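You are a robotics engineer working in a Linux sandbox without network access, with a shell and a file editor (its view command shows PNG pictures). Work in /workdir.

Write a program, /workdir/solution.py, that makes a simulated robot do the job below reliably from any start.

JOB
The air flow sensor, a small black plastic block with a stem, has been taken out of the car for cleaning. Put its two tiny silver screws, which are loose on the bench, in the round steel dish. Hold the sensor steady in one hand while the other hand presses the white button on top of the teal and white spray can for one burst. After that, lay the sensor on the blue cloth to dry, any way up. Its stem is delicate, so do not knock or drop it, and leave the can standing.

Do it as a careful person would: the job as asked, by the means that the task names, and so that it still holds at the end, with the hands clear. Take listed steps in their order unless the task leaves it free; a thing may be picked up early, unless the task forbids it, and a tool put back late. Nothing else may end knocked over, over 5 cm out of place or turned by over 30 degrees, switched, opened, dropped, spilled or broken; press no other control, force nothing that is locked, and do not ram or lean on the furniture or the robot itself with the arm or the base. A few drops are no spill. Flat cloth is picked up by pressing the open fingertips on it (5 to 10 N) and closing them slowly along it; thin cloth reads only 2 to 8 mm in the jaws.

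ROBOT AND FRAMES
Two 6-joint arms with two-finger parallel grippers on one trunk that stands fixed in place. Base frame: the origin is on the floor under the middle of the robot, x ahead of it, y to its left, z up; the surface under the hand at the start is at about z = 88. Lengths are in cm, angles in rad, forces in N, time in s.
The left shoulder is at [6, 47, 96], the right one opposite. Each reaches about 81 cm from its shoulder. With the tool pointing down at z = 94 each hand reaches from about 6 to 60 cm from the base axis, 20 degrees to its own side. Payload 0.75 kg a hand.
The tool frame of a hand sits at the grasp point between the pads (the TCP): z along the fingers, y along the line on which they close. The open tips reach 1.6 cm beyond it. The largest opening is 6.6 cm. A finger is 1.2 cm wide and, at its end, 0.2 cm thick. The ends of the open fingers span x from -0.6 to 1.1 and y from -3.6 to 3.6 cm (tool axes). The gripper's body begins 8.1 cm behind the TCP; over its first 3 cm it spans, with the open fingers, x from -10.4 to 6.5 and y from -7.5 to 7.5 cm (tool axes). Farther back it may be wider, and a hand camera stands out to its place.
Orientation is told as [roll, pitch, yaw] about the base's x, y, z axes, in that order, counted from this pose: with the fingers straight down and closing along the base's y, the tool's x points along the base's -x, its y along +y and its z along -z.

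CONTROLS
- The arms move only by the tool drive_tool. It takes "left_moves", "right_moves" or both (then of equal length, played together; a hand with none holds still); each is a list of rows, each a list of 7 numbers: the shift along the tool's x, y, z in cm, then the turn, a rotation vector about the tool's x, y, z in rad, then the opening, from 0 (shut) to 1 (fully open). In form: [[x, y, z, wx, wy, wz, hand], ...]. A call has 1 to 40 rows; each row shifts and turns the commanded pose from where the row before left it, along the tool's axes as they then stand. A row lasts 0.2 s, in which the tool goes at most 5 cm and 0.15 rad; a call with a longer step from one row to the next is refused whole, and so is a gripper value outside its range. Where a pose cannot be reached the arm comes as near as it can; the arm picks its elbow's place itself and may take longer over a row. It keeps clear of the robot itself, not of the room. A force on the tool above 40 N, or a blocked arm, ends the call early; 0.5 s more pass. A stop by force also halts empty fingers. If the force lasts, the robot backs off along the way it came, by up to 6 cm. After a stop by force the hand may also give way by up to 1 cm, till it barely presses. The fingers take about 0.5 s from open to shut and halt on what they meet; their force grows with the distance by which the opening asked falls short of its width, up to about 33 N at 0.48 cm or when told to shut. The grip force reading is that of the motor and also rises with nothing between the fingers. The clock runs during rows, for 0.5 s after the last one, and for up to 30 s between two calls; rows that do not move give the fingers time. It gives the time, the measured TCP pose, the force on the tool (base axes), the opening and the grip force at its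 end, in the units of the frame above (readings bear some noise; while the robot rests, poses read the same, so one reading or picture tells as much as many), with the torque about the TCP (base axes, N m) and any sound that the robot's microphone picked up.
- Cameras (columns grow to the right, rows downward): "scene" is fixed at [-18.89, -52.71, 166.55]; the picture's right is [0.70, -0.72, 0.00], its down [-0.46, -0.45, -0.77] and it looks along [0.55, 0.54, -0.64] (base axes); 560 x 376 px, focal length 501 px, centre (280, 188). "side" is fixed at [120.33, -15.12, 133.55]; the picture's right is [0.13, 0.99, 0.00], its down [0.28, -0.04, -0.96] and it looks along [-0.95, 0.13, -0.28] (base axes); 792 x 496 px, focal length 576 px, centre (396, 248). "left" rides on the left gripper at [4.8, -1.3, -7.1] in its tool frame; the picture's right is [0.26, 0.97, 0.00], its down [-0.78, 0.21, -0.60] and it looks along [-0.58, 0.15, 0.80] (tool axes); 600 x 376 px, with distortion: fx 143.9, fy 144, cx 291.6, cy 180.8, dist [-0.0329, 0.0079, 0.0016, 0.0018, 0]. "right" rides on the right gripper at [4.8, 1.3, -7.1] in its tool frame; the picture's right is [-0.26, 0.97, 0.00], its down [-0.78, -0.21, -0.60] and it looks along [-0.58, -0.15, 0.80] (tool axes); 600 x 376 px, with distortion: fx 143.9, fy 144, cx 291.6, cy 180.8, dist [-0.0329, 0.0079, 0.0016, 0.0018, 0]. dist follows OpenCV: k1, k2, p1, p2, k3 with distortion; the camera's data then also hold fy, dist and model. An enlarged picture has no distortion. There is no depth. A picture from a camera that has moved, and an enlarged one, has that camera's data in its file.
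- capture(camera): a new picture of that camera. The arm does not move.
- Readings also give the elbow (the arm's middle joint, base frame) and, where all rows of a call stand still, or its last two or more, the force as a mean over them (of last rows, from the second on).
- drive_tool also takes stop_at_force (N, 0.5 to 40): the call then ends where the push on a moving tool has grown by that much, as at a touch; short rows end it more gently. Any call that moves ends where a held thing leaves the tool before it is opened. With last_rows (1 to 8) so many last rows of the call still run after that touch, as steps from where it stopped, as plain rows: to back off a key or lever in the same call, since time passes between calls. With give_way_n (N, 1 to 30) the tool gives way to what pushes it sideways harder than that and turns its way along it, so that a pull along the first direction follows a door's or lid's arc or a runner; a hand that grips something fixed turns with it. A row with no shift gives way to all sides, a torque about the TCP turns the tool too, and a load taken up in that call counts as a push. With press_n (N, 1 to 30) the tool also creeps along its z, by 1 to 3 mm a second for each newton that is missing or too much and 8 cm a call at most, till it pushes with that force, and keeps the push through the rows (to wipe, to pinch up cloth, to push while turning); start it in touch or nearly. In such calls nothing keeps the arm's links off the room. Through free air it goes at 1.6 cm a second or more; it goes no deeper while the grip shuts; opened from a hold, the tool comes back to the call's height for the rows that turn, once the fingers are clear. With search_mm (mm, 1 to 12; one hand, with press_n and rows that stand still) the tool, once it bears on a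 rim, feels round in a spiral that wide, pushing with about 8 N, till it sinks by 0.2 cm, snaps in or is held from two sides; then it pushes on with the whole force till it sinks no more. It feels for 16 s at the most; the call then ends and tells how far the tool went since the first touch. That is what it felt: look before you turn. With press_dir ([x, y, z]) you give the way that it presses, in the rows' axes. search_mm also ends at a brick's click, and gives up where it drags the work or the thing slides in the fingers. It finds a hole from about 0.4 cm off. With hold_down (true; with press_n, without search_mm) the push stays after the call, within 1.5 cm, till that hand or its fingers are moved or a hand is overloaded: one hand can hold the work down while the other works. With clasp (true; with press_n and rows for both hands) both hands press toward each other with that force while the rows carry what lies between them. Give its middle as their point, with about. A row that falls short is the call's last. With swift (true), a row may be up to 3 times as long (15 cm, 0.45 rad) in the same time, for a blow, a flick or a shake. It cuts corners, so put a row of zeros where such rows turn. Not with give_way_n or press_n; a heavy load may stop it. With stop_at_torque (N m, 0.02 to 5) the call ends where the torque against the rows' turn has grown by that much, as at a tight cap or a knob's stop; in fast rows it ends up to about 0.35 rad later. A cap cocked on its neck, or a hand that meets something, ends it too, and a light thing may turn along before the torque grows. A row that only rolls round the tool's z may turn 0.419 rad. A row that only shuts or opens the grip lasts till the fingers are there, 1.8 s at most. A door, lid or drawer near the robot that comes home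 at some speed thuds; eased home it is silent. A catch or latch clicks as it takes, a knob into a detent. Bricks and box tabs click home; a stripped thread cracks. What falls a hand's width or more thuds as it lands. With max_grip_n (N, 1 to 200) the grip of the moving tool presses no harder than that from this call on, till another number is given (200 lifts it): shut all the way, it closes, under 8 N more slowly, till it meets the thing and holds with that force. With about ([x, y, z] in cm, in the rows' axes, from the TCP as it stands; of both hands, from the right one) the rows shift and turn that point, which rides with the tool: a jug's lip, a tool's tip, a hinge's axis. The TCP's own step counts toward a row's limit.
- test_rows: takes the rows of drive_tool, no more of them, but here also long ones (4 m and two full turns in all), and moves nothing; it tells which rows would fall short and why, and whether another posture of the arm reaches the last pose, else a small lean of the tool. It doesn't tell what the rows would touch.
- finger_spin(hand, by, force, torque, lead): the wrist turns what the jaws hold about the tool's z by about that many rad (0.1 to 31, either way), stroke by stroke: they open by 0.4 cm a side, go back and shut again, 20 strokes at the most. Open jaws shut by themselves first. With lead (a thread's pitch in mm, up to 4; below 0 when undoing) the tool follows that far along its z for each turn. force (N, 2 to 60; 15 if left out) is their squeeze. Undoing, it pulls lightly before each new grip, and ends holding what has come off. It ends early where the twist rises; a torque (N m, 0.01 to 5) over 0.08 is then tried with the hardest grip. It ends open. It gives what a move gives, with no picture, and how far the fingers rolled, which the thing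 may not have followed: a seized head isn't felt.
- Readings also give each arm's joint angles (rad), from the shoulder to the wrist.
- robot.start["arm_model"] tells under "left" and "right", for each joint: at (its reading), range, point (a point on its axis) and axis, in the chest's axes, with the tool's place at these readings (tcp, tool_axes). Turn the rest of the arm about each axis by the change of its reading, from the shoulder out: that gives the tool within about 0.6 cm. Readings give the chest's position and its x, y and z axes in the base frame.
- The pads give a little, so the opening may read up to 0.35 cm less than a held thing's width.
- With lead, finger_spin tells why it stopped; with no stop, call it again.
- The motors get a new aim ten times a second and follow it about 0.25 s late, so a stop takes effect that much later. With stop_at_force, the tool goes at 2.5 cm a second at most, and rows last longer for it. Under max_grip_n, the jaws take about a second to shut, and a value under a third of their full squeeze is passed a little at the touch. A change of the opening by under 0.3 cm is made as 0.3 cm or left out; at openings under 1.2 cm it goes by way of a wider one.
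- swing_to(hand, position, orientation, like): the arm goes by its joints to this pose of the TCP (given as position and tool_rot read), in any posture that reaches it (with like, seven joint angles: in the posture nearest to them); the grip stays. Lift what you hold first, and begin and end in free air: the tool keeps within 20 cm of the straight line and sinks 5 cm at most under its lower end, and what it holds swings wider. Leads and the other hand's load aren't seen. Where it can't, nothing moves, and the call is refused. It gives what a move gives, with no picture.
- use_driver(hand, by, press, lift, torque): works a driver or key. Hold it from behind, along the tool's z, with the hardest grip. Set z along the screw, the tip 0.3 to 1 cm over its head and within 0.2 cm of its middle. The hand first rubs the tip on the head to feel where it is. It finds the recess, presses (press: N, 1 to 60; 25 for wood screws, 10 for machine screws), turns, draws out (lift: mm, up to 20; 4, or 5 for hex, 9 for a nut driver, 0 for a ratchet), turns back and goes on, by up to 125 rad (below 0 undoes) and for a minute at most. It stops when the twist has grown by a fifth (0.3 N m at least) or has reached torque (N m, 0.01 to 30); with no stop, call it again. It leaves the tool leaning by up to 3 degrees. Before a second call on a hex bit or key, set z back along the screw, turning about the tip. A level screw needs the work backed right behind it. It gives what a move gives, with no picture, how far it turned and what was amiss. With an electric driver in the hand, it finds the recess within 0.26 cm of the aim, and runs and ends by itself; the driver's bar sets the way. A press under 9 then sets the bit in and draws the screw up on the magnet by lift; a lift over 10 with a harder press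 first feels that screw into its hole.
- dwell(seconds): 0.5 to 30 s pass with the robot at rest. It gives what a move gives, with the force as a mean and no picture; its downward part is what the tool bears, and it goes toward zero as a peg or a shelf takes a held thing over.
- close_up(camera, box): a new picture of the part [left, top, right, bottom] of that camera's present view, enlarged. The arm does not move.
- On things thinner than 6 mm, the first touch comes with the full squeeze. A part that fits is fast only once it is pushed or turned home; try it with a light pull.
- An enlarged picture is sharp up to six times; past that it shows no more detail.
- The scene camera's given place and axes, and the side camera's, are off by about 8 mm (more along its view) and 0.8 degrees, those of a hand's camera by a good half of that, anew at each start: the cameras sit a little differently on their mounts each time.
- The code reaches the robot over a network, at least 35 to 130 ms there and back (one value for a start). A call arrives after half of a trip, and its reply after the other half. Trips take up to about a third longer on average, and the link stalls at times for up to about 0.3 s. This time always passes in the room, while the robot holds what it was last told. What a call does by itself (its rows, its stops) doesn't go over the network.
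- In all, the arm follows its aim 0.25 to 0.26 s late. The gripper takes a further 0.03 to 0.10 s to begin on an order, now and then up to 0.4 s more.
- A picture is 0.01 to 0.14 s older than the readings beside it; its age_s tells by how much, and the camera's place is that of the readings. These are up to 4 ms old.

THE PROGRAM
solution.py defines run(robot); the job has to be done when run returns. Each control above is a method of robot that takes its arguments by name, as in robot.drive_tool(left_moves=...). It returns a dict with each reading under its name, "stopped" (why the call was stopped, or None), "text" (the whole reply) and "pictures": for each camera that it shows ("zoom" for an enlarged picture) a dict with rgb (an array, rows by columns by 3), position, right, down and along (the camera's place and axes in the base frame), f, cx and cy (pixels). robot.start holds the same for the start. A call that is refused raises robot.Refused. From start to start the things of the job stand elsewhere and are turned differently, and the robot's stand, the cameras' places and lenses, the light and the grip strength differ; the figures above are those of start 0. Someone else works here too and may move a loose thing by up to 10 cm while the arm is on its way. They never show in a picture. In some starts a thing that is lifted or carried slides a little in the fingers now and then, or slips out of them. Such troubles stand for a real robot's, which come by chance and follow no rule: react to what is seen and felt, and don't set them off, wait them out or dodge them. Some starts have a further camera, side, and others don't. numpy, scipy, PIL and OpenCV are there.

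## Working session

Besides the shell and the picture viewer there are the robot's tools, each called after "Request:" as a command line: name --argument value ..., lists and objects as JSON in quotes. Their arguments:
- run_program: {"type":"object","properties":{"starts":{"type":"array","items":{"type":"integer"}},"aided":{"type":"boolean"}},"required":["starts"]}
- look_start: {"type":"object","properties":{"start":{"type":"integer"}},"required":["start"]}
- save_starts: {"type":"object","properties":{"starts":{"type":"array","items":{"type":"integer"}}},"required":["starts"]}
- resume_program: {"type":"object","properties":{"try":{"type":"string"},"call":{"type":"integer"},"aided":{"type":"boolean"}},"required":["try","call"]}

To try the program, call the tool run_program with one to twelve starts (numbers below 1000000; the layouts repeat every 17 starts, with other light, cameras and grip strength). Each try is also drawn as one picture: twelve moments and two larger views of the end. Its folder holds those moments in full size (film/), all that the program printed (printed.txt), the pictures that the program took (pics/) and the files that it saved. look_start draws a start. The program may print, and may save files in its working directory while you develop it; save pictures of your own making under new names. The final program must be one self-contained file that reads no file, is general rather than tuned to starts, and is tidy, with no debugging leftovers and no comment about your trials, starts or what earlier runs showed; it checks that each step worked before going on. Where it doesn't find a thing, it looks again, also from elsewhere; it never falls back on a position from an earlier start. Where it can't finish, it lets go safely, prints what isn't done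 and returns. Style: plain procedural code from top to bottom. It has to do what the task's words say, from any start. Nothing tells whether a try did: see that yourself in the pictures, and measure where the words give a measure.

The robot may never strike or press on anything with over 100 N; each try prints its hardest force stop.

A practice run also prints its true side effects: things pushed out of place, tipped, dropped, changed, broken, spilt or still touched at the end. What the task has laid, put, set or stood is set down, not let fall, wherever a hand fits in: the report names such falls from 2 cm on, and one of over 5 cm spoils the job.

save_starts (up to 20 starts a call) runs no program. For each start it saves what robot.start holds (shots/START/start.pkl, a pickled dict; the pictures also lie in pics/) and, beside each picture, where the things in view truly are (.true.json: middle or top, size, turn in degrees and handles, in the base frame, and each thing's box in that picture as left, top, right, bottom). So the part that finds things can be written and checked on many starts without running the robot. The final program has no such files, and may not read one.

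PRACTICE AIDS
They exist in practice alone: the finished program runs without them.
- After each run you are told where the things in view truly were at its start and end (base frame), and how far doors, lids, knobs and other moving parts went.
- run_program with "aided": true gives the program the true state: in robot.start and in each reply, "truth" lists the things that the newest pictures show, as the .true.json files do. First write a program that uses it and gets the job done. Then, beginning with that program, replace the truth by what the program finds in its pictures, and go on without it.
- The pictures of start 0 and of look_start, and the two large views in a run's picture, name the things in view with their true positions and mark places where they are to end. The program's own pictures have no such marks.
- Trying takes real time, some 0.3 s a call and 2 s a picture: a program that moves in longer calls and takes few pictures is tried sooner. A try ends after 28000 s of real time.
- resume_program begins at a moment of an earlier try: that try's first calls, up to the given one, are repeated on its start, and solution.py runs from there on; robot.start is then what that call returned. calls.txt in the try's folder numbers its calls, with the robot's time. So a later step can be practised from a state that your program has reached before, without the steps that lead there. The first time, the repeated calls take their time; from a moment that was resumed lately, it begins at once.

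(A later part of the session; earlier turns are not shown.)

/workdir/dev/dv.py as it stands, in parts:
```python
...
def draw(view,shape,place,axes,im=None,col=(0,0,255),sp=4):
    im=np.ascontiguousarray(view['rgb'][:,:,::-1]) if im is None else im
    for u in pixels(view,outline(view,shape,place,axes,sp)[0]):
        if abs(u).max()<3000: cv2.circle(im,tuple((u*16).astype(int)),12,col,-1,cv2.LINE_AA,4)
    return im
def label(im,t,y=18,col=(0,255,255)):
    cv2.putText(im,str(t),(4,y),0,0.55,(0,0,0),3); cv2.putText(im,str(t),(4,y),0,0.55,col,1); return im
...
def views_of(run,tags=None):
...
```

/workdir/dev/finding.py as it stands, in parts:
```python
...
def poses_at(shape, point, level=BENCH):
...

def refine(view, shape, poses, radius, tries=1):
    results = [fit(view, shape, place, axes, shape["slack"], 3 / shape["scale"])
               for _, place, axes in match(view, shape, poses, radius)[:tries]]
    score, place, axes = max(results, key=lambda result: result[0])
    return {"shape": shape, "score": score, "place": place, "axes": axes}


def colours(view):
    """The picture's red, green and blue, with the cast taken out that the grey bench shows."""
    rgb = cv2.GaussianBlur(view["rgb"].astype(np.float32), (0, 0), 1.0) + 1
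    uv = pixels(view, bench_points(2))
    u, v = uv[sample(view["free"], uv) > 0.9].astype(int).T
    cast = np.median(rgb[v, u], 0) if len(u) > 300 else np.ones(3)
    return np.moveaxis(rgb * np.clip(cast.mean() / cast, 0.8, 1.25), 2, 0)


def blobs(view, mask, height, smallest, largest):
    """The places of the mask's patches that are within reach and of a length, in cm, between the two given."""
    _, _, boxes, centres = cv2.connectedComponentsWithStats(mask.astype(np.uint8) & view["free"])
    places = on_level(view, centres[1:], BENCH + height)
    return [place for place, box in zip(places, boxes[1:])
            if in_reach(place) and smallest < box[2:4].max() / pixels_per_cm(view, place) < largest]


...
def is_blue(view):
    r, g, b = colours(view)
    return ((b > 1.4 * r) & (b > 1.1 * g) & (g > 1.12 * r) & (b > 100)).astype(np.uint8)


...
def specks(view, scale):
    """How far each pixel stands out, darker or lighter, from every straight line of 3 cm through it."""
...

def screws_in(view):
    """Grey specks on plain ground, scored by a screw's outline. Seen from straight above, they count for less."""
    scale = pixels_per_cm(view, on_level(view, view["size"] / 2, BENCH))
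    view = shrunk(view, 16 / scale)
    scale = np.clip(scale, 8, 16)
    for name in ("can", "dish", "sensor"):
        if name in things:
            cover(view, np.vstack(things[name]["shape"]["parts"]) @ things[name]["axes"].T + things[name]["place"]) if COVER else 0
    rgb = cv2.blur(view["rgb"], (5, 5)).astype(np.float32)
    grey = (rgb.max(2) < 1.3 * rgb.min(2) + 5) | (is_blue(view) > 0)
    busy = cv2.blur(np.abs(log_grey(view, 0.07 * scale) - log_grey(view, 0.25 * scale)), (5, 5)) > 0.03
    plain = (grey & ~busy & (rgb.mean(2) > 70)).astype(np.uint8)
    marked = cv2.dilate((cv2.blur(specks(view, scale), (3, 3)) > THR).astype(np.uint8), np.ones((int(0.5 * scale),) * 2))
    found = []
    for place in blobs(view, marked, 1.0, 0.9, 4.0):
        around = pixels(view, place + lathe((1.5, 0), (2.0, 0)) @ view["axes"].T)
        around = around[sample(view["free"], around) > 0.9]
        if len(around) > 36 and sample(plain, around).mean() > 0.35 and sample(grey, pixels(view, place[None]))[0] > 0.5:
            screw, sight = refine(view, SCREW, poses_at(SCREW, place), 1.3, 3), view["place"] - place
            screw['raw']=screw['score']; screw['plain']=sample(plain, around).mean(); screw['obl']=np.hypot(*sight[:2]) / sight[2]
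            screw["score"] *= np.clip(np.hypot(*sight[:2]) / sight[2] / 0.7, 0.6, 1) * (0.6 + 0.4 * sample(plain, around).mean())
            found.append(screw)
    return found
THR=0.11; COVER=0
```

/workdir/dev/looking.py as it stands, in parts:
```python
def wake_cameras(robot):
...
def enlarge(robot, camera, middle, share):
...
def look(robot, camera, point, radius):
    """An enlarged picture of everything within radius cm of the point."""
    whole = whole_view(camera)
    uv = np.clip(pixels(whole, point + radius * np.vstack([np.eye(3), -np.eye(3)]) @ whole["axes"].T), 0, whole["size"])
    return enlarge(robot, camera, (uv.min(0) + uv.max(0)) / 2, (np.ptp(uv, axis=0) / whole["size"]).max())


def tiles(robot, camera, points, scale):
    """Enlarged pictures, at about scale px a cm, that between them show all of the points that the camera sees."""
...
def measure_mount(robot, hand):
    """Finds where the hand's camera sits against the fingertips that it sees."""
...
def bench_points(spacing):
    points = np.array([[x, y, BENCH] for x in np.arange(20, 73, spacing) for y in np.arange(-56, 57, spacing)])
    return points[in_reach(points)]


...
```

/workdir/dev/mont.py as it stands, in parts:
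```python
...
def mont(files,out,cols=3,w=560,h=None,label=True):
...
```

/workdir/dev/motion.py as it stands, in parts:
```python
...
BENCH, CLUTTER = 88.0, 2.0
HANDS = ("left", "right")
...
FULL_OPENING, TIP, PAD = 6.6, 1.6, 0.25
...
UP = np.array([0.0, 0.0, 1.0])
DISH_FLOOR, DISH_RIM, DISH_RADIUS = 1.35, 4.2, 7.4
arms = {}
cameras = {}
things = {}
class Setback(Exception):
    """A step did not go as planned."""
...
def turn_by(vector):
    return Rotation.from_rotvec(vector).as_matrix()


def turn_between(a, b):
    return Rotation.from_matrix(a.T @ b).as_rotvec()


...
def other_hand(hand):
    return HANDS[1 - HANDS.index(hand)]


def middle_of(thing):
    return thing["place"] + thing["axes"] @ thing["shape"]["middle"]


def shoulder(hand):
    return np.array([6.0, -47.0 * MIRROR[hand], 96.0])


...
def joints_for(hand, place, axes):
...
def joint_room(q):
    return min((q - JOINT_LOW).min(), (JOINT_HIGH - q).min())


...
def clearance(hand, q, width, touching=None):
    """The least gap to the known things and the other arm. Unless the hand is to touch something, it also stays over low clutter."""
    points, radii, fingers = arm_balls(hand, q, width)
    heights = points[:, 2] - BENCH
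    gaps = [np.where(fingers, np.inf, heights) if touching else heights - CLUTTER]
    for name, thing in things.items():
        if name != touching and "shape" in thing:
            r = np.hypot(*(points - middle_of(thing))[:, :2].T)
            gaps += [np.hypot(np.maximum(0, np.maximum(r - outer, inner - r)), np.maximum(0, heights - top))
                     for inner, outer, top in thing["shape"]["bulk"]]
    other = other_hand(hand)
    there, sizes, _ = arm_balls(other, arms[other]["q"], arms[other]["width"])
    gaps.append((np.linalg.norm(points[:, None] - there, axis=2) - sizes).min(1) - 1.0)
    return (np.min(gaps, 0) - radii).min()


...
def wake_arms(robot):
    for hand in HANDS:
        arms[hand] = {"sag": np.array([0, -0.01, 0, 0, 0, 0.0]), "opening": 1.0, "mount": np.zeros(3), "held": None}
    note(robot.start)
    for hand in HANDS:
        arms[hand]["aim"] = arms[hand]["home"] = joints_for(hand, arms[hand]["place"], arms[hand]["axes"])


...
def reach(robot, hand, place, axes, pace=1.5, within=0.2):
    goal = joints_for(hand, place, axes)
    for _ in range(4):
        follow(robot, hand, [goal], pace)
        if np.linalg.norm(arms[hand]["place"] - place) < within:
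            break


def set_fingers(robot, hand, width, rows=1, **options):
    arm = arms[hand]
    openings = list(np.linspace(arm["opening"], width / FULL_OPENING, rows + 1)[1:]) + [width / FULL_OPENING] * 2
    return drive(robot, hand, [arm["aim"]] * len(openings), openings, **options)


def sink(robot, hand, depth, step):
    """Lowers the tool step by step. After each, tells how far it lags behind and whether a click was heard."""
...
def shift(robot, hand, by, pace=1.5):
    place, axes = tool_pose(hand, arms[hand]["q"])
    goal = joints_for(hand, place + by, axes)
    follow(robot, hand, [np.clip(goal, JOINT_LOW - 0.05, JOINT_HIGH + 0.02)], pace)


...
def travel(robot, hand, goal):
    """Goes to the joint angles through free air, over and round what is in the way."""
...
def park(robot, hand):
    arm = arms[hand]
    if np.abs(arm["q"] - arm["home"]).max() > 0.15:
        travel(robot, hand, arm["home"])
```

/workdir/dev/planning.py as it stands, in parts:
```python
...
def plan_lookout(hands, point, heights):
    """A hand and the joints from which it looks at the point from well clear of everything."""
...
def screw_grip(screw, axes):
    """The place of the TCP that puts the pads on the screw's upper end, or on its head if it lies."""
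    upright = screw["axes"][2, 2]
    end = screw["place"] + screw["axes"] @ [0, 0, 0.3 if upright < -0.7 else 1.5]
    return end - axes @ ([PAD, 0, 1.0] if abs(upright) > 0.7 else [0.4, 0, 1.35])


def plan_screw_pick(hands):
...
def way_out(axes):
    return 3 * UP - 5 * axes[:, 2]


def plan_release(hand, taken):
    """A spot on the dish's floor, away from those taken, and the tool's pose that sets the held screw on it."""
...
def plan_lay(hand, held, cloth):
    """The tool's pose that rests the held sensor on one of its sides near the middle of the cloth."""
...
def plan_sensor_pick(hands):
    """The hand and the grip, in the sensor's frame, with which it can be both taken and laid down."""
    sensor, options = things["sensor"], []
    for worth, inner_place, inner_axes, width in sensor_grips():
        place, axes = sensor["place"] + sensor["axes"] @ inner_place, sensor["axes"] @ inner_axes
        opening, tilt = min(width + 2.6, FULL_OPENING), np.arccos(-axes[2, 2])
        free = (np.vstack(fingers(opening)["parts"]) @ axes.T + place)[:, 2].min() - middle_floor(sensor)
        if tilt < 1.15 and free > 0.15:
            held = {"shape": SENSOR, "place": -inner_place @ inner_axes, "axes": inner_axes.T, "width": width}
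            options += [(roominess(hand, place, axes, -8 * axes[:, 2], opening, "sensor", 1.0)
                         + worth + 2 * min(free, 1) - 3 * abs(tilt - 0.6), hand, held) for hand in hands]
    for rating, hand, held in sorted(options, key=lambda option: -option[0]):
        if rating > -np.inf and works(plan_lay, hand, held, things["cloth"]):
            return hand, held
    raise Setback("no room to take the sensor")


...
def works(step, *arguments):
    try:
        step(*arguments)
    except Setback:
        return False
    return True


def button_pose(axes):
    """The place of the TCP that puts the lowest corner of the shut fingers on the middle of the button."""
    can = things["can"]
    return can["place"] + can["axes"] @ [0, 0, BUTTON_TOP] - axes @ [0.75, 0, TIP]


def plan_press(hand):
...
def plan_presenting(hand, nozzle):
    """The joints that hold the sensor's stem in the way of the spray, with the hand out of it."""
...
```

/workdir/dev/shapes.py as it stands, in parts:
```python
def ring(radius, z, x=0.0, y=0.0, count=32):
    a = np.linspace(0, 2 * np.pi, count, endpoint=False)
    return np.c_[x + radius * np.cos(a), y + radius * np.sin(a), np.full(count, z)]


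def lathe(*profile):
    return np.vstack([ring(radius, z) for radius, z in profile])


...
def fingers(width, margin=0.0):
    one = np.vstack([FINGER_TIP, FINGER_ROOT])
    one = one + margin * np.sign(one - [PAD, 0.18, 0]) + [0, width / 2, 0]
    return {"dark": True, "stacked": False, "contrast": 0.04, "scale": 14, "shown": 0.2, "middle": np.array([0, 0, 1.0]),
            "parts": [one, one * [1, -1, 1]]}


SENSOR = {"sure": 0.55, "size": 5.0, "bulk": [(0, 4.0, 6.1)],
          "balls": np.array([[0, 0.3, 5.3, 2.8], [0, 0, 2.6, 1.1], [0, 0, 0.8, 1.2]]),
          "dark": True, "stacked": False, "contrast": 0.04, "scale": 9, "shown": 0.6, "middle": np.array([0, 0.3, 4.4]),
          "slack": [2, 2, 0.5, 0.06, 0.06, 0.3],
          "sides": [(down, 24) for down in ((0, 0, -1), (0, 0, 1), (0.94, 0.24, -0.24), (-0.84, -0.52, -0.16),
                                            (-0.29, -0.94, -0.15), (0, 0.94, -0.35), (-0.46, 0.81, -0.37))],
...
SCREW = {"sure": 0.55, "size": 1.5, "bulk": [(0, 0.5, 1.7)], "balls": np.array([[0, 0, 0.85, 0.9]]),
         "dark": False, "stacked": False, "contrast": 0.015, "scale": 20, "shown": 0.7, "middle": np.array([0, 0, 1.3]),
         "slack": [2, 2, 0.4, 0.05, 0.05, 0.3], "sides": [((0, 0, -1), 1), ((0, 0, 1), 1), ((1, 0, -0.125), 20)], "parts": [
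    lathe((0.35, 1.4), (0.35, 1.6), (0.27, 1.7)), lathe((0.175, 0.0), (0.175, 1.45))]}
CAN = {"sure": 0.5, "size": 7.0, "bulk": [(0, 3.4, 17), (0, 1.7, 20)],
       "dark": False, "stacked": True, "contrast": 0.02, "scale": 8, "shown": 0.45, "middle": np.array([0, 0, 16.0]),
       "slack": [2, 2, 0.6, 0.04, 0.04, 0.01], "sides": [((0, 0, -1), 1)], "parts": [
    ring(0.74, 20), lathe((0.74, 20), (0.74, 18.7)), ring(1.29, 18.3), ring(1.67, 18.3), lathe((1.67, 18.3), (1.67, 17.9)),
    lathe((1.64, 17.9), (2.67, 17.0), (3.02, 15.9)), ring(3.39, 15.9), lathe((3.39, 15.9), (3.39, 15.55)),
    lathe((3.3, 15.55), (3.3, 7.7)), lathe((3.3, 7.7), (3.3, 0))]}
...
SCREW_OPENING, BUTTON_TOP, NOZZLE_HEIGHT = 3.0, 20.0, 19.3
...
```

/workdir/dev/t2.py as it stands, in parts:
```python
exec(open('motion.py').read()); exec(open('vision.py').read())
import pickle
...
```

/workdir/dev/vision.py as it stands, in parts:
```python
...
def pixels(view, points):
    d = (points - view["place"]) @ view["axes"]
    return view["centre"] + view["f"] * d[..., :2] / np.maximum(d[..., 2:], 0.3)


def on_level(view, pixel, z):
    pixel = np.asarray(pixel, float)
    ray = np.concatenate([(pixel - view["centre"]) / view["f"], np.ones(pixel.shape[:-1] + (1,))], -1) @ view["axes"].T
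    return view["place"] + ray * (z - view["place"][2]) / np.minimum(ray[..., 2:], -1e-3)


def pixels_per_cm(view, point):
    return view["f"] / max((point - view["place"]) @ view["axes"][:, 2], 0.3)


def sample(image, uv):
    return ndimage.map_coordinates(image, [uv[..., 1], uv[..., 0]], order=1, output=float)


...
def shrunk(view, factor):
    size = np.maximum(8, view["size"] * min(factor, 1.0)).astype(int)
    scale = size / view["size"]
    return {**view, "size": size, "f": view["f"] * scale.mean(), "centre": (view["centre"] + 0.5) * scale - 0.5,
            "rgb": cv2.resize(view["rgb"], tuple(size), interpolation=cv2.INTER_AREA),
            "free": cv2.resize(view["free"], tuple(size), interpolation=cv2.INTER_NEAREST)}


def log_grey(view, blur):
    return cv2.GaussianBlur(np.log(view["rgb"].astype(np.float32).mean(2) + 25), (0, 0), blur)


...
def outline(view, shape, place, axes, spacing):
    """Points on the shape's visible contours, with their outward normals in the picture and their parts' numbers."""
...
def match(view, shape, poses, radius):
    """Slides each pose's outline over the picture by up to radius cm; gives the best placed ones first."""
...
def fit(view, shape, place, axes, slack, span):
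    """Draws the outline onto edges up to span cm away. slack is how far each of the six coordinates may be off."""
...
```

```bash
cd /workdir/dev && python3 - <<'E'
s=open('finding.py').read()
i=s.index('def screws_in')
s=s[:i]+'''def screws_in(view):
    """Grey specks on plain ground, scored by a screw's outline. Seen from straight above, they count for less."""
    scale = pixels_per_cm(view, on_level(view, view["size"] / 2, BENCH))
    view = shrunk(view, 16 / scale)
    scale = np.clip(scale, 8, 16)
    rgb = cv2.blur(view["rgb"], (5, 5)).astype(np.float32)
    grey = (rgb.max(2) < 1.3 * rgb.min(2) + 5) | (is_blue(view) > 0)
    busy = cv2.blur(np.abs(log_grey(view, 0.07 * scale) - log_grey(view, 0.25 * scale)), (5, 5)) > 0.03
    plain = grey & ~busy & (rgb.mean(2) > 60)
    marked = cv2.dilate((cv2.blur(specks(view, scale), (3, 3)) > 0.11).astype(np.uint8), np.ones((int(0.5 * scale),) * 2))
    found = []
    for place in blobs(view, marked, 1.0, 0.9, 4.0):
        around = pixels(view, place + lathe((1.5, 0), (2.0, 0)) @ view["axes"].T)
        around = around[sample(view["free"], around) > 0.9]
        if len(around) < 36 or in_dish(place) or not sample(grey, pixels(view, place[None]))[0] > 0.5:
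            continue
        if sample(plain, around).mean() > 0.35 and sample(marked, around).mean() < 0.12:
            screw, sight = refine(view, SCREW, poses_at(SCREW, place), 1.3, 3), view["place"] - place
            screw["score"] *= np.clip(np.hypot(*sight[:2]) / sight[2] / 0.7, 0.6, 1) * (0.6 + 0.4 * sample(plain, around).mean())
            found.append(screw)
    return found


def apart(a, b):
    return np.linalg.norm((a - b)[:2])


def in_dish(place):
    return "dish" in things and apart(place, things["dish"]["place"]) < DISH_RADIUS


def score_of(thing):
    return thing["score"]
'''
a=s.index('def refine'); b=s.index('def colours')
s=s[:a]+'''def refine(view, shape, poses, radius, tries=1):
    """The best fit among the poses. One that has to leave the height of its pose counts for less."""
    results = []
    for _, start, axes in match(view, shape, poses, radius)[:tries]:
        score, place, axes = fit(view, shape, start, axes, shape["slack"], 3 / shape["scale"])
        results.append({"shape": shape, "score": score - 0.04 * (place[2] - start[2]) ** 2, "place": place, "axes": axes})
    return max(results, key=score_of)


'''+s[b:]
open('finding.py','w').write(s)
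s=open('motion.py').read()
s=s.replace("heights - CLUTTER]","heights - (CLUTTER if \"can\" in things else BUTTON_TOP)]")
open('motion.py','w').write(s)
E
cat > job.py <<'E'


def look_from_above(robot, hands, point, heights):
    hand = min(hands, key=lambda hand: apart(point, shoulder(hand)) + 25 * bool(arms[hand]["held"]))
    if not arms[other_hand(hand)]["held"]:
        park(robot, other_hand(hand))
    travel(robot, hand, plan_lookout([hand], point, heights)[1])
    return hand


def stations(robot, near):
    """Brings one camera after another to bear, with the points that it is to show: fixed cameras first, then the hands."""
    for hand in HANDS:
        if not arms[hand]["held"]:
            park(robot, hand)
    points = bench_points(4)
    yield from [(camera, points) for camera in cameras if camera not in HANDS]
    for spot in sorted(LOOKOUTS, key=lambda spot: apart(spot, near)):
        try:
            hand = look_from_above(robot, HANDS, spot, (26,))
        except Setback:
            continue
        yield hand, points[np.linalg.norm(points - spot, axis=1) < 22]


def look_closely(robot, camera, thing, radius):
    """Fits the thing anew in an enlarged picture, in which it may be up to radius cm off or lie another way up."""
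    shape = thing["shape"]
    view = look(robot, camera, middle_of(thing), shape["size"] + radius)
    found = refine(view, shape, [(thing["place"], thing["axes"])], radius)
    if found["score"] < 0.75 or shape is SCREW:
        found = max(found, refine(view, shape, poses_at(shape, middle_of(thing), floor_of(thing)), radius, 8), key=score_of)
    LOG('fit', camera, found)
    return found


def track(robot, camera, name, radius):
    found = look_closely(robot, camera, things[name], radius)
    if found["score"] < found["shape"]["sure"]:
        raise Setback(f"the {name} is not where it was seen")
    things[name] = found


def find(robot, name):
    detect = {"can": cans_in, "dish": dishes_in, "cloth": cloths_in, "sensor": sensors_in}[name]
    near, best = things.get(name, {"place": LOOKOUTS[0]})["place"], {"score": 0}
    for count, (camera, _) in enumerate(stations(robot, near)):
        view = enlarge(robot, camera, cameras[camera]["size"] * [0.5, 0.25], 0.7 if camera in HANDS else 1)
        for thing in sorted(detect(view), key=score_of, reverse=True)[:3]:
            if "shape" in thing and thing["score"] > 0.35:
                thing = look_closely(robot, camera, thing, 1.5)
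            best = max(best, thing, key=score_of)
        if best["score"] > 0.7 - 0.03 * min(count, 6):
            things[name] = best
            LOG('found '+name, camera, best)
            return
    raise Setback(f"the {name} was not found")


def mind_can(robot, hand):
    """Places the can afresh if the hand works next to it."""
    if apart(things["can"]["place"], arms[hand]["place"]) < 16:
        can = {**things["can"], "shape": {**CAN, "middle": 7 * UP, "size": 9.0}}
        found = look_closely(robot, hand, can, 3.0)
        if found["score"] > CAN["sure"]:
            things["can"] = {**found, "shape": CAN}


def close_in(robot, hand, name, pose, width, within):
    """Goes along the tool's axis to the pose, which is worked out from a new picture at every stop."""
    arm = arms[hand]
    for _ in range(8):
        track(robot, hand, name, 1.5)
        place, axes = pose()
        off = (place - arm["place"]) @ axes
        if (np.abs(off) < within).all():
            return
        if off[2] > 2:
            mind_can(robot, hand)
        goal = joints_for(hand, place, axes)
        if np.linalg.norm(turn_between(arm["axes"], axes)) > 0.35 or joint_room(goal) < -0.1 or clearance(hand, goal, width, name) < 0.2:
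            raise Setback(f"the way to the {name} has to be planned anew")
        back = 3.5 if off[2] > 5 or np.hypot(*off[:2]) > 1.2 else 0.0
        reach(robot, hand, place - back * axes[:, 2], axes, 1.2 if back else 0.7, 0.3 if back else 0.15)
    raise Setback(f"the hand did not settle at the {name}")


def touch_down(robot, hand, depth):
    for lag, _ in sink(robot, hand, depth, 0.25):
        if lag > 0.35:
            return True
    return False


def take(robot, hand, name, narrowest, widest, **options):
    """Shuts the fingers slowly on the thing and lifts it a little."""
    arm, thing = arms[hand], things[name]
    set_fingers(robot, hand, 0, 7, **options)
    if not narrowest < arm["width"] < widest:
        raise Setback(f"the fingers did not get the {name}")
    arm["held"] = {"shape": thing["shape"], "width": arm["width"], "axes": arm["axes"].T @ thing["axes"],
                   "place": (thing["place"] - arm["place"]) @ arm["axes"]}
    del things[name]
    shift(robot, hand, 2 * UP, 0.7)
    shift(robot, hand, way_out(arm["axes"]))
    check_grip(hand)


def check_grip(hand):
    arm = arms[hand]
    if not arm["held"] or arm["width"] < 0.4 * arm["held"]["width"]:
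        arm["held"] = None
        raise Setback(f"the {hand} hand has lost its load")


def back_off(robot):
    """Takes both hands up and away from whatever they were at; empty ones open."""
    for hand, arm in arms.items():
        works(check_grip, hand)
        if not arm["held"] and arm["opening"] < 0.2:
            works(set_fingers, robot, hand, min(max(arm["width"] + 1.5, 2.0), FULL_OPENING), 5)
        if clearance(hand, arm["q"], arm["width"]) < 3:
            works(shift, robot, hand, way_out(arm["axes"]))
        if not arm["held"] and arm["opening"] < 0.99:
            works(set_fingers, robot, hand, FULL_OPENING)


def holder():
    return next((hand for hand in HANDS if arms[hand]["held"]), None)


def screw_guesses(robot, near):
    """Likely screws: the good ones as each camera's pictures come in, then the doubtful ones."""
    doubtful = []
    for camera, points in stations(robot, near):
        found = [screw for view in tiles(robot, camera, points, 14) for screw in screws_in(view)]
        doubtful += [screw for screw in found if screw["score"] > 0.4]
        yield from sorted((screw for screw in found if screw["score"] > 0.62), key=score_of, reverse=True)
    yield from sorted(doubtful, key=score_of, reverse=True)[:25]


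def confirm_screw(robot, hands, guess):
    things.pop("other screw", None)
    things["screw"] = guess
    hands = [hand for hand in hands if works(plan_screw_pick, [hand])] or hands
    hand = look_from_above(robot, hands, guess["place"], (11, 17, 26))
    mind_can(robot, hand)
    found = sorted(screws_in(look(robot, hand, guess["place"], 7.5)), key=score_of, reverse=True)[:3]
    found = [look_closely(robot, hand, screw, 0.7) for screw in found]
    found = sorted((screw for screw in found if screw["score"] > SCREW["sure"]), key=score_of, reverse=True)
    if not found:
        raise Setback("that was no screw")
    things.update(zip(("screw", "other screw"), found))
    return hand


def find_screw(robot, near):
    """Goes from guess to guess until a hand that also reaches the dish has a screw in close view."""
    hands, passed = [hand for hand in HANDS if works(plan_release, hand, [])], []
    if not hands:
        raise Setback("the dish is out of reach")
    for guess in screw_guesses(robot, near):
        if all(apart(guess["place"], place) > 3 for place in passed):
            LOG('guess', '', guess)
            try:
                return confirm_screw(robot, hands, guess)
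            except Setback:
                passed.append(things.pop("screw")["place"])
    raise Setback("no screw was found")


def pick_screw(robot, hand):
    _, axes = plan_screw_pick([hand])
    upright = things["screw"]["axes"][2, 2]
    travel(robot, hand, joints_for(hand, screw_grip(things["screw"], axes) - 7 * axes[:, 2], axes))
    set_fingers(robot, hand, SCREW_OPENING)
    close_in(robot, hand, "screw", lambda: (screw_grip(things["screw"], axes), axes), SCREW_OPENING, [0.25, 0.15, 0.3])
    if abs(things["screw"]["axes"][2, 2]) < 0.7:
        touch_down(robot, hand, 1.6)
    take(robot, hand, "screw", 0.1, 1.0, max_grip_n=200)


def release_screw(robot, hand, taken):
    look_from_above(robot, [hand], things["dish"]["place"] + 2 * UP, (11, 17))
    if not works(track, robot, hand, "dish", 5.0):
        find(robot, "dish")
        raise Setback("the dish had to be looked for")
    _, place, axes = plan_release(hand, taken)
    travel(robot, hand, joints_for(hand, place + way_out(axes), axes))
    track(robot, hand, "dish", 2.0)
    offset, place, axes = plan_release(hand, taken)
    reach(robot, hand, place + 0.4 * way_out(axes), axes, 1.2, 0.3)
    track(robot, hand, "dish", 1.0)
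    check_grip(hand)
    reach(robot, hand, place, axes, 0.7, 0.3)
    set_fingers(robot, hand, 1.8, 4)
    arms[hand]["held"] = None
    shift(robot, hand, way_out(axes), 1.0)
    set_fingers(robot, hand, FULL_OPENING)
    TAG[0] = 'indish'; look(robot, hand, things["dish"]["place"] + offset + 2 * UP, 5); look(robot, hand, things["dish"]["place"] + 2 * UP, 7); TAG[0] = ''
    taken.append(offset)


def stow_screw(robot, taken):
    if not holder():
        pick_screw(robot, find_screw(robot, things.pop("screw", {"place": LOOKOUTS[0]})["place"]))
    release_screw(robot, holder(), taken)


def see_held_sensor(robot, hand):
    """Notes how the sensor now sits in the fingers."""
    check_grip(hand)
    arm, held = arms[hand], arms[hand]["held"]
    shape = {**SENSOR, "slack": [0.4, 0.4, 0.4, 0.25, 0.25, 0.25], "shown": 0.4, "middle": -held["place"] @ held["axes"]}
    place, axes = arm["place"] + arm["axes"] @ held["place"], arm["axes"] @ held["axes"]
    view = look(robot, hand, place + axes @ SENSOR["middle"], 5.5)
    turned = [turn_by(angle * arm["axes"][:, 1]) for angle in (0, -0.15, 0.15, -0.3, 0.3, -0.5, 0.5, -0.7, 0.7)]
    found = refine(view, shape, [(arm["place"] + turn @ (place - arm["place"]), turn @ axes) for turn in turned], 0.5, 4)
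    LOG('held', hand, dict(found, shape=SENSOR))
    if found["score"] > 0.5:
        held.update(place=(found["place"] - arm["place"]) @ arm["axes"], axes=arm["axes"].T @ found["axes"])


def pick_sensor(robot):
    things.pop("other screw", None)
    find(robot, "sensor")
    hands = [hand for hand in HANDS if works(plan_sensor_pick, [hand])] or HANDS
    hand = look_from_above(robot, hands, middle_of(things["sensor"]), (13, 22))
    mind_can(robot, hand)
    track(robot, hand, "sensor", 4.5)
    _, grip = plan_sensor_pick([hand])
    opening = min(grip["width"] + 2.6, FULL_OPENING)

    def pose():
        axes = things["sensor"]["axes"] @ grip["axes"].T
        return things["sensor"]["place"] - axes @ grip["place"], axes

    place, axes = pose()
    travel(robot, hand, joints_for(hand, place - 8 * axes[:, 2], axes))
    set_fingers(robot, hand, opening)
    close_in(robot, hand, "sensor", pose, opening, [0.25, 0.25, 0.25])
    take(robot, hand, "sensor", grip["width"] - 0.7, grip["width"] + 0.7, max_grip_n=25)
    see_held_sensor(robot, hand)


def nozzle_way(robot, hand):
    """The way that the red nozzle faces. If the hand does not see it, it faces away."""
    can = things["can"]
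    centre, ways = can["place"] + can["axes"] @ (NOZZLE_HEIGHT * UP), ring(1, 0, count=72)
    view = look(robot, hand, centre, 2.5)
    toward = (view["place"] - centre) * [1, 1, 0] / apart(view["place"], centre)
    ways = ways[ways @ toward > 0.25]
    r, g, b = colours(view)
    redness = np.max([sample(r / g, pixels(view, centre + 0.74 * ways + z * UP)) for z in (-0.15, 0, 0.15)], 0) - 1.35
    way = np.maximum(redness, 0) @ ways if redness.max() > 0 else -toward
    print('nozzle', way / np.linalg.norm(way), redness.max())
    return way / np.linalg.norm(way)


def spray(robot):
    if not holder():
        pick_sensor(robot)
    holding, hand = holder(), other_hand(holder())
    arm = arms[hand]
    axes = plan_press(hand)
    travel(robot, hand, joints_for(hand, button_pose(axes) + way_out(axes) * 1.6, axes))
    if not works(track, robot, hand, "can", 5.0):
        find(robot, "can")
        raise Setback("the can had to be looked for")
    axes = plan_press(hand)
    reach(robot, hand, button_pose(axes) + way_out(axes), axes, 1.5, 0.3)
    track(robot, hand, "can", 1.5)
    nozzle = nozzle_way(robot, hand)
    reach(robot, hand, button_pose(axes) + 1.5 * UP - 1.5 * axes[:, 2], axes, 1.0, 0.3)
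    travel(robot, holding, plan_presenting(holding, nozzle))
    track(robot, hand, "can", 1.5)
    set_fingers(robot, hand, 0)
    reach(robot, hand, button_pose(axes) + 0.9 * UP, axes, 0.7, 0.15)
    TAG[0]='shut'; look_closely(robot, hand, things["can"], 1.0); TAG[0]=''
    check_grip(holding)
    start, clicked = arm["place"], False
    for lag, click in sink(robot, hand, 9.0, 0.5):
        print('press', arm["place"] - start, round(lag, 2), click)
        if clicked or apart(arm["place"], start) > 0.8 or start[2] - arm["place"][2] > 2.4:
            break
        clicked = click
    for c in cameras:
        if c not in HANDS: TAG[0]='burst'; look(robot, c, things["can"]["place"] + 18 * UP + 6 * nozzle, 16); TAG[0]=''; break
    shift(robot, hand, way_out(axes), 1.5)
    if not clicked:
        raise Setback("the button did not click")


def on_cloth(robot, hand, spot, radius):
    """Whether the hand sees blue all round the spot."""
    view = look(robot, hand, spot, radius + 1)
    around = pixels(view, spot * [1, 1, 0] + ring(radius, BENCH, count=60))
    around = around[(sample(view["free"], around) > 0.9) & (sample(view["rgb"].max(2), around) > 90)]
    print('blue', len(around), sample(is_blue(view), around).mean())
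    return len(around) > 15 and sample(is_blue(view), around).mean() > 0.8


def lay_sensor(robot):
    if not holder():
        pick_sensor(robot)
    hand = holder()
    arm = arms[hand]
    park(robot, other_hand(hand))
    find(robot, "cloth")
    for height in (8, 3):
        see_held_sensor(robot, hand)
        spot, place, axes = plan_lay(hand, arm["held"], things["cloth"])
        travel(robot, hand, joints_for(hand, place + height * UP, axes))
        mind_can(robot, hand)
        if not on_cloth(robot, hand, spot, 4.5):
            raise Setback("the cloth is not under the sensor")
    check_grip(hand)
    reach(robot, hand, place + 1.2 * UP, axes, 0.7, 0.3)
    print('touch', touch_down(robot, hand, 3.0), arm["place"] - place)
    held = arm["held"]
    things["sensor"] = {"shape": SENSOR, "place": arm["place"] + arm["axes"] @ held["place"], "axes": arm["axes"] @ held["axes"]}
    set_fingers(robot, hand, min(held["width"] + 1.4, FULL_OPENING), 8)
    arm["held"] = None
    shift(robot, hand, UP - 8 * arm["axes"][:, 2], 1.0)
    set_fingers(robot, hand, FULL_OPENING)
    track(robot, hand, "sensor", 2.0)
    if not on_cloth(robot, hand, things["sensor"]["place"] + things["sensor"]["axes"] @ [0, 0, 3], 4.0):
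        raise Setback("the sensor does not lie on the cloth")


def persist(robot, tries, step, *arguments):
    for _ in range(tries):
        try:
            return step(robot, *arguments)
        except Setback as setback:
            print(f"Setback: {setback}.")
            back_off(robot)
    raise Setback(f"it failed {tries} times")


def run(robot):
    things.clear()
    wake_arms(robot)
    wake_cameras(robot)
    for hand in HANDS:
        TAG[0] = 'mount'; print('mount', hand, measure_mount(robot, hand), arms[hand]["mount"]); TAG[0] = ''
    for name in ("can", "dish", "cloth"):
        find(robot, name)
    taken = []
    for _ in range(2):
        persist(robot, 5, stow_screw, taken)
    persist(robot, 5, spray)
    persist(robot, 5, lay_sensor)
    back_off(robot)
    for hand in HANDS:
        park(robot, hand)
E
cat >> shapes.py <<'E'
LOOKOUTS = np.array([[x, y, BENCH] for x, y in ((33, 5), (52, 5), (33, -15), (50, -32), (30, -38), (35, 28), (58, 28), (58, -14))])
E
sed -i 's/middle_floor/floor_of/g' planning.py
cat > shim.py <<'E'

import pickle as _pickle, time as _time, traceback as _tb
class _Spy:
    def __init__(s,r): s.r=r; s.start=r.start; s.Refused=r.Refused; s.log=[]; s.n=0; s.fits=[]; s.t=0; s.truth=r.start.get('truth',[])
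    def __getattr__(s,k):
        f=getattr(s.r,k)
        def g(**a):
            r=f(**a); s.n+=1; s.t=r.get('time_s',s.t)
            if 'truth' in r: s.truth=r['truth']
            e={x:y for x,y in r.items() if x!='pictures'}; e['call']=(k,a); e['n']=s.n; e['tag']=TAG[0]
            e['stack']=[x.name for x in _tb.extract_stack() if x.filename==_tb.extract_stack()[-1].filename][2:-1]
            e['pictures']={c:dict(p) for c,p in r.get('pictures',{}).items()}
            e['arms']={h:{k:(_slim(v) if k=='held' else v) for k,v in d.items()} for h,d in arms.items()}; e['things']={n:_slim(t) for n,t in things.items()}
            hd=[l for l in r.get('text','').split('\n') if 'heard' in l]
            if hd or r.get('stopped'): print(f'  [{s.n}] t={s.t}',hd,r.get('stopped'),'>'.join(e['stack']))
            s.log.append(e); return r
        return g
TAG=['']; _spy=[None]
def _kind(sh): return next((n for n in ('SENSOR','SCREW','CAN','DISH') if globals()[n]['parts'] is sh['parts']),None)
def _slim(t): return t and {k:(_kind(v) if k=='shape' else v) for k,v in t.items()}
def LOG(what,cam,t):
    s=_spy[0]; t=_slim(t); s.fits.append((s.n,what,cam,t))
    nm={'SENSOR':'air flow sensor','SCREW':'cross-head screw','CAN':'sensor cleaner can','DISH':'steel parts dish',None:'shop cloth'}[t.get('shape')]
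    c=t['place']+(t['axes']@{'SENSOR':[0,.26,3.05],'SCREW':[0,0,.85]}.get(t['shape'],[0,0,0]) if 'axes' in t else 0)
    tr=[np.array(x['centre']) for x in s.truth if x['name']==nm]; err=min((c-x for x in tr),key=lambda d:np.hypot(*d[:2]),default=None)
    print(f"[{s.n}] {what} {cam} {t.get('shape','')} {t['score']:.2f} at {t['place']}",'up',t['axes'][2] if 'axes' in t else '','err',None if err is None else err[:2])
_run=run
def run(robot):
    np.set_printoptions(precision=2,suppress=True,linewidth=200)
    spy=_spy[0]=_Spy(robot); t0=_time.process_time()
    try: _run(spy)
    finally:
        print('END calls',spy.n,'time',spy.t,'cpu',round(_time.process_time()-t0))
        _pickle.dump({'start':robot.start,'log':spy.log,'fits':spy.fits},open('log.pkl','wb'))
E
cat > build.sh <<'E'
cd /workdir/dev; cat motion.py shapes.py vision.py looking.py finding.py planning.py job.py shim.py > ../solution.py; python3 -m py_compile ../solution.py
E
sh build.sh; df -h /workdir | tail -1
```

```text
/dev/vda        252G  2.2G   79G   3% /
```

Request:
run_program --starts '[8]' --aided true

```text
start 8: the program crashed; ended at 49 s after 69 calls; force stops 0; side effects: sensor screw is still touched; picture: runs/010_start8/film.png
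truly, at the start (base frame, cm): cross-head screw middle [50.0, -4.0, 88.9], turned -78.0 degrees; steel parts dish middle [66.7, 12.9, 90.1], turned -140.0 degrees; cross-head screw middle [37.2, 13.6, 88.9], turned -173.0 degrees; air flow sensor middle [54.7, -38.1, 91.0], turned 18.0 degrees; spray button middle [37.0, -13.0, 107.3], slid to -0.0 (shut 0.0, open 0.3); shop cloth middle [53.0, -16.0, 88.1], its own corners [[42.1, -7.2, 88.1], [44.3, -26.9, 88.1], [64.0, -24.9, 88.3], [61.9, -5.0, 88.1]], 100% lying open; sensor cleaner can middle [37.0, -13.0, 97.1], turned -90.0 degrees; data key middle [58.1, 30.0, 90.7], slid to -0.0 (shut 0.0, open 0.2); read key middle [61.1, 31.7, 90.7], slid to -0.0 (shut 0.0, open 0.2); cross-head screwdriver middle [60.8, -56.8, 89.3], turned -82.0 degrees; erase key middle [61.1, 28.3, 90.7], slid to -0.0 (shut 0.0, open 0.2); fault code reader middle [62.3, 30.0, 89.1], turned -90.0 degrees
truly, at the end (base frame, cm): cross-head screw middle [50.0, -4.0, 88.9], turned -78.0 degrees; steel parts dish middle [66.7, 12.9, 90.1], turned -140.0 degrees; cross-head screw middle [59.8, 17.2, 99.6], turned -150.0 degrees; air flow sensor middle [54.7, -38.1, 91.0], turned 18.0 degrees; spray button middle [37.0, -13.0, 107.3], slid to -0.0 (shut 0.0, open 0.3); shop cloth middle [53.0, -16.0, 88.1], its own corners [[42.1, -7.2, 88.1], [44.3, -26.9, 88.1], [64.0, -24.9, 88.3], [61.9, -5.0, 88.1]], 100% lying open; erase key middle [61.1, 28.3, 90.7], slid to -0.0 (shut 0.0, open 0.2); data key middle [58.1, 30.0, 90.7], slid to -0.0 (shut 0.0, open 0.2); fault code reader middle [62.3, 30.0, 89.1], turned -90.0 degrees; read key middle [61.1, 31.7, 90.7], slid to -0.0 (shut 0.0, open 0.2); code reader cord middle [67.1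, 42.4, 88.4]; sensor cleaner can middle [37.0, -13.0, 97.1], turned -90.0 degrees; code reader plug middle [84.3, 47.0, 89.1], turned -90.0 degrees; cross-head screwdriver middle [60.8, -56.8, 89.3], turned -82.0 degrees
truly, parts that move: spray button slides from 0 (shut) to 3 (open) mm: -0 at the start, -0 to -0 on the way, -0 at the end; data key slides from 0 (shut) to 2 (open) mm: -0 at the start, -0 to -0 on the way, -0 at the end; read key slides from 0 (shut) to 2 (open) mm: -0 at the start, -0 to -0 on the way, -0 at the end; erase key slides from 0 (shut) to 2 (open) mm: -0 at the start, -0 to -0 on the way, -0 at the end
the dish had to be looked for.
[47] fit left DISH 0.31 at [64.84 12.99 89.05] up [ 0.05 -0.01  1.  ] err [-1.86  0.09]
[49] fit scene DISH 0.87 at [68.14 12.4  88.52] up [-0.  0.  1.] err [ 1.44 -0.5 ]
[50] fit scene DISH 0.87 at [68.14 12.4  88.52] up [-0.  0.  1.] err [ 1.44 -0.5 ]
[51] fit scene DISH 0.87 at [68.14 12.4  88.51] up [-0.  0.  1.] err [ 1.44 -0.5 ]
[51] found dish scene DISH 0.87 at [68.14 12.4  88.52] up [-0.  0.  1.] err [ 1.44 -0.5 ]
Setback: the dish had to be looked for.
[53] fit left DISH 0.34 at [64.77 12.98 89.06] up [0.04 0.02 1.  ] err [-1.93  0.08]
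[55] fit scene DISH 0.87 at [68.14 12.4  88.51] up [-0.  0.  1.] err [ 1.44 -0.5 ]
[56] fit scene DISH 0.87 at [68.14 12.4  88.52] up [-0.  0.  1.] err [ 1.44 -0.5 ]
[57] fit scene DISH 0.87 at [68.14 12.4  88.51] up [-0.  0.  1.] err [ 1.44 -0.5 ]
[57] found dish scene DISH 0.87 at [68.14 12.4  88.52] up [-0.  0.  1.] err [ 1.44 -0.5 ]
Setback: the dish had to be looked for.
[59] fit left DISH 0.34 at [64.54 12.85 89.12] up [0.05 0.02 1.  ] err [-2.16 -0.05]
[61] fit scene DISH 0.87 at [68.14 12.4  88.52] up [-0.  0.  1.] err [ 1.44 -0.5 ]
[62] fit scene DISH 0.87 at [68.14 12.4  88.52] up [-0.  0.  1.] err [ 1.44 -0.5 ]
[63] fit scene DISH 0.87 at [68.14 12.4  88.51] up [-0.  0.  1.] err [ 1.44 -0.5 ]
[63] found dish scene DISH 0.87 at [68.14 12.4  88.51] up [-0.  0.  1.] err [ 1.44 -0.5 ]
Setback: the dish had to be looked for.
[65] fit left DISH 0.35 at [64.89 12.86 89.01] up [0.05 0.01 1.  ] err [-1.81 -0.04]
[67] fit scene DISH 0.87 at [68.14 12.4  88.51] up [-0.  0.  1.] err [ 1.44 -0.5 ]
[68] fit scene DISH 0.87 at [68.14 12.4  88.52] up [-0.  0.  1.] err [ 1.44 -0.5 ]
[69] fit scene DISH 0.87 at [68.14 12.4  88.51] up [-0.  0.  1.] err [ 1.44 -0.5 ]
[69] found dish scene DISH 0.87 at [68.14 12.4  88.51] up [-0.  0.  1.] err [ 1.44 -0.5 ]
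Setback: the dish had to be looked for.
END calls 69 time 47.1 cpu 16
Traceback (most recent call last):
  File "solution.py", line 1220, in run
    try: _run(spy)
         ~~~~^^^^^
  File "solution.py", line 1184, in run
    persist(robot, 5, stow_screw, taken)
    ~~~~~~~^^^^^^^^^^^^^^^^^^^^^^^^^^^^^
  File "solution.py", line 1171, in persist
    raise Setback(f"it failed {tries} times")
<run_path>.Setback: it failed 5 times
```

```bash
cd /workdir/dev && python3 - <<'E'
s=open('shim.py').read()
s=s.replace("_run=run\n","_run=run\n_out=open('dbg.txt','w')\nimport builtins as _b\ndef print(*a): _b.print(*a,file=_out,flush=True)\n")
s=s.replace("    try: _run(spy)\n    finally:","    try: _run(spy)\n    except Exception as e: print(_tb.format_exc()); _b.print('EXC',repr(e))\n    finally:")
open('shim.py','w').write(s)
E
cat > vw.py <<'E'
# python3 vw.py run cols width n1 n2 ... : pictures with their fits
for f in 'motion shapes vision looking finding planning dv'.split(): exec(open('/workdir/dev/'+f+'.py').read())
def views(run):
    L,V,T=views_of(run); return L,{v['n']:v for v in V}
def fat(t): return dict(t,shape=globals()[t['shape']]) if t.get('shape') else t
def pic(L,V,n,run=''):
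    v=V[n]; im=np.ascontiguousarray(v['rgb'][:,:,::-1]); txt=f"{run} {n} {v['cam']}"
    for m,what,cam,t in L['fits']:
        if m==n and t.get('shape') and what in('fit','held'): draw(v,fat(t)['shape'],t['place'],t['axes'],im,sp=6); txt+=f" {t['shape']} {t['score']:.2f}"
    return label(im,txt)
if __name__=='__main__':
    ims=[]
    for a in sys.argv[3:]:
        if '_' in a: run=a; L,V=views(run); continue
        if a.isdigit(): ns=[int(a)]
        elif '-' in a: lo,hi=map(int,a.split('-')); ns=[n for n in V if lo<=n<=hi]
        else: ns=[e['n'] for e in L['log'] if e['n'] in V and (e['tag']==a or a in e['stack'])]
        ims+=[pic(L,V,n,run[9:]) for n in ns]
    mont(ims,'/workdir/dev/m.png',int(sys.argv[1]),int(sys.argv[2]))
E
head -40 ../runs/010_start8/printed.txt | cut -c1-170; python3 vw.py 4 480 010_start8 22-47
```

```text
mount left 0.7110569731086592 [ 0.23 -0.23 -0.44]
mount right 0.857301826614233 [ 0.38 -0.41 -0.13]
[4] fit scene CAN 0.77 at [ 38.56 -13.79  87.04] up [ 0.02 -0.    1.  ] err [ 1.56 -0.79]
[4] found can scene CAN 0.77 at [ 38.56 -13.79  87.04] up [ 0.02 -0.    1.  ] err [ 1.56 -0.79]
[6] fit scene DISH 0.87 at [68.15 12.35 88.4 ] up [-0. -0.  1.] err [ 1.45 -0.55]
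[7] fit scene DISH 0.87 at [68.18 12.35 88.41] up [-0. -0.  1.] err [ 1.48 -0.55]
[8] fit scene DISH 0.87 at [68.18 12.35 88.41] up [-0. -0.  1.] err [ 1.48 -0.55]
[8] found dish scene DISH 0.87 at [68.15 12.35 88.4 ] up [-0. -0.  1.] err [ 1.45 -0.55]
[9] found cloth scene  0.91 at [ 54.74 -16.6   88.  ] up  err [ 1.74 -0.6 ]
[26] guess  SCREW 0.89 at [37.91 13.93 88.  ] up [ 0. -0.  1.] err [0.71 0.33]
[29] fit left SCREW 0.81 at [37.48 12.9  88.1 ] up [-0.  0.  1.] err [ 0.28 -0.7 ]
[32] fit left SCREW 0.79 at [37.34 13.11 88.2 ] up [-0.  0.  1.] err [ 0.14 -0.49]
[34] fit left SCREW 0.83 at [37.23 13.2  88.31] up [ 0. -0.  1.] err [ 0.03 -0.39]
[36] fit left SCREW 0.83 at [37.16 13.27 88.36] up [ 0. -0.  1.] err [-0.04 -0.33]
[41] fit left DISH 0.34 at [64.85 12.76 89.04] up [0.06 0.01 1.  ] err [-1.85 -0.14]
[43] fit scene DISH 0.87 at [68.14 12.4  88.52] up [-0.  0.  1.] err [ 1.44 -0.5 ]
[44] fit scene DISH 0.87 at [68.14 12.4  88.51] up [-0.  0.  1.] err [ 1.44 -0.5 ]
[45] fit scene DISH 0.87 at [68.14 12.4  88.51] up [-0.  0.  1.] err [ 1.44 -0.5 ]
[45] found dish scene DISH 0.87 at [68.14 12.4  88.51] up [-0.  0.  1.] err [ 1.44 -0.5 ]
Setback: the dish had to be looked for.
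[47] fit left DISH 0.31 at [64.84 12.99 89.05] up [ 0.05 -0.01  1.  ] err [-1.86  0.09]
[49] fit scene DISH 0.87 at [68.14 12.4  88.52] up [-0.  0.  1.] err [ 1.44 -0.5 ]
[50] fit scene DISH 0.87 at [68.14 12.4  88.52] up [-0.  0.  1.] err [ 1.44 -0.5 ]
[51] fit scene DISH 0.87 at [68.14 12.4  88.51] up [-0.  0.  1.] err [ 1.44 -0.5 ]
[51] found dish scene DISH 0.87 at [68.14 12.4  88.52] up [-0.  0.  1.] err [ 1.44 -0.5 ]
Setback: the dish had to be looked for.
[53] fit left DISH 0.34 at [64.77 12.98 89.06] up [0.04 0.02 1.  ] err [-1.93  0.08]
[55] fit scene DISH 0.87 at [68.14 12.4  88.51] up [-0.  0.  1.] err [ 1.44 -0.5 ]
[56] fit scene DISH 0.87 at [68.14 12.4  88.52] up [-0.  0.  1.] err [ 1.44 -0.5 ]
[57] fit scene DISH 0.87 at [68.14 12.4  88.51] up [-0.  0.  1.] err [ 1.44 -0.5 ]
[57] found dish scene DISH 0.87 at [68.14 12.4  88.52] up [-0.  0.  1.] err [ 1.44 -0.5 ]
Setback: the dish had to be looked for.
[59] fit left DISH 0.34 at [64.54 12.85 89.12] up [0.05 0.02 1.  ] err [-2.16 -0.05]
[61] fit scene DISH 0.87 at [68.14 12.4  88.52] up [-0.  0.  1.] err [ 1.44 -0.5 ]
[62] fit scene DISH 0.87 at [68.14 12.4  88.52] up [-0.  0.  1.] err [ 1.44 -0.5 ]
[63] fit scene DISH 0.87 at [68.14 12.4  88.51] up [-0.  0.  1.] err [ 1.44 -0.5 ]
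[63] found dish scene DISH 0.87 at [68.14 12.4  88.51] up [-0.  0.  1.] err [ 1.44 -0.5 ]
Setback: the dish had to be looked for.
[65] fit left DISH 0.35 at [64.89 12.86 89.01] up [0.05 0.01 1.  ] err [-1.81 -0.04]
[67] fit scene DISH 0.87 at [68.14 12.4  88.51] up [-0.  0.  1.] err [ 1.44 -0.5 ]
```

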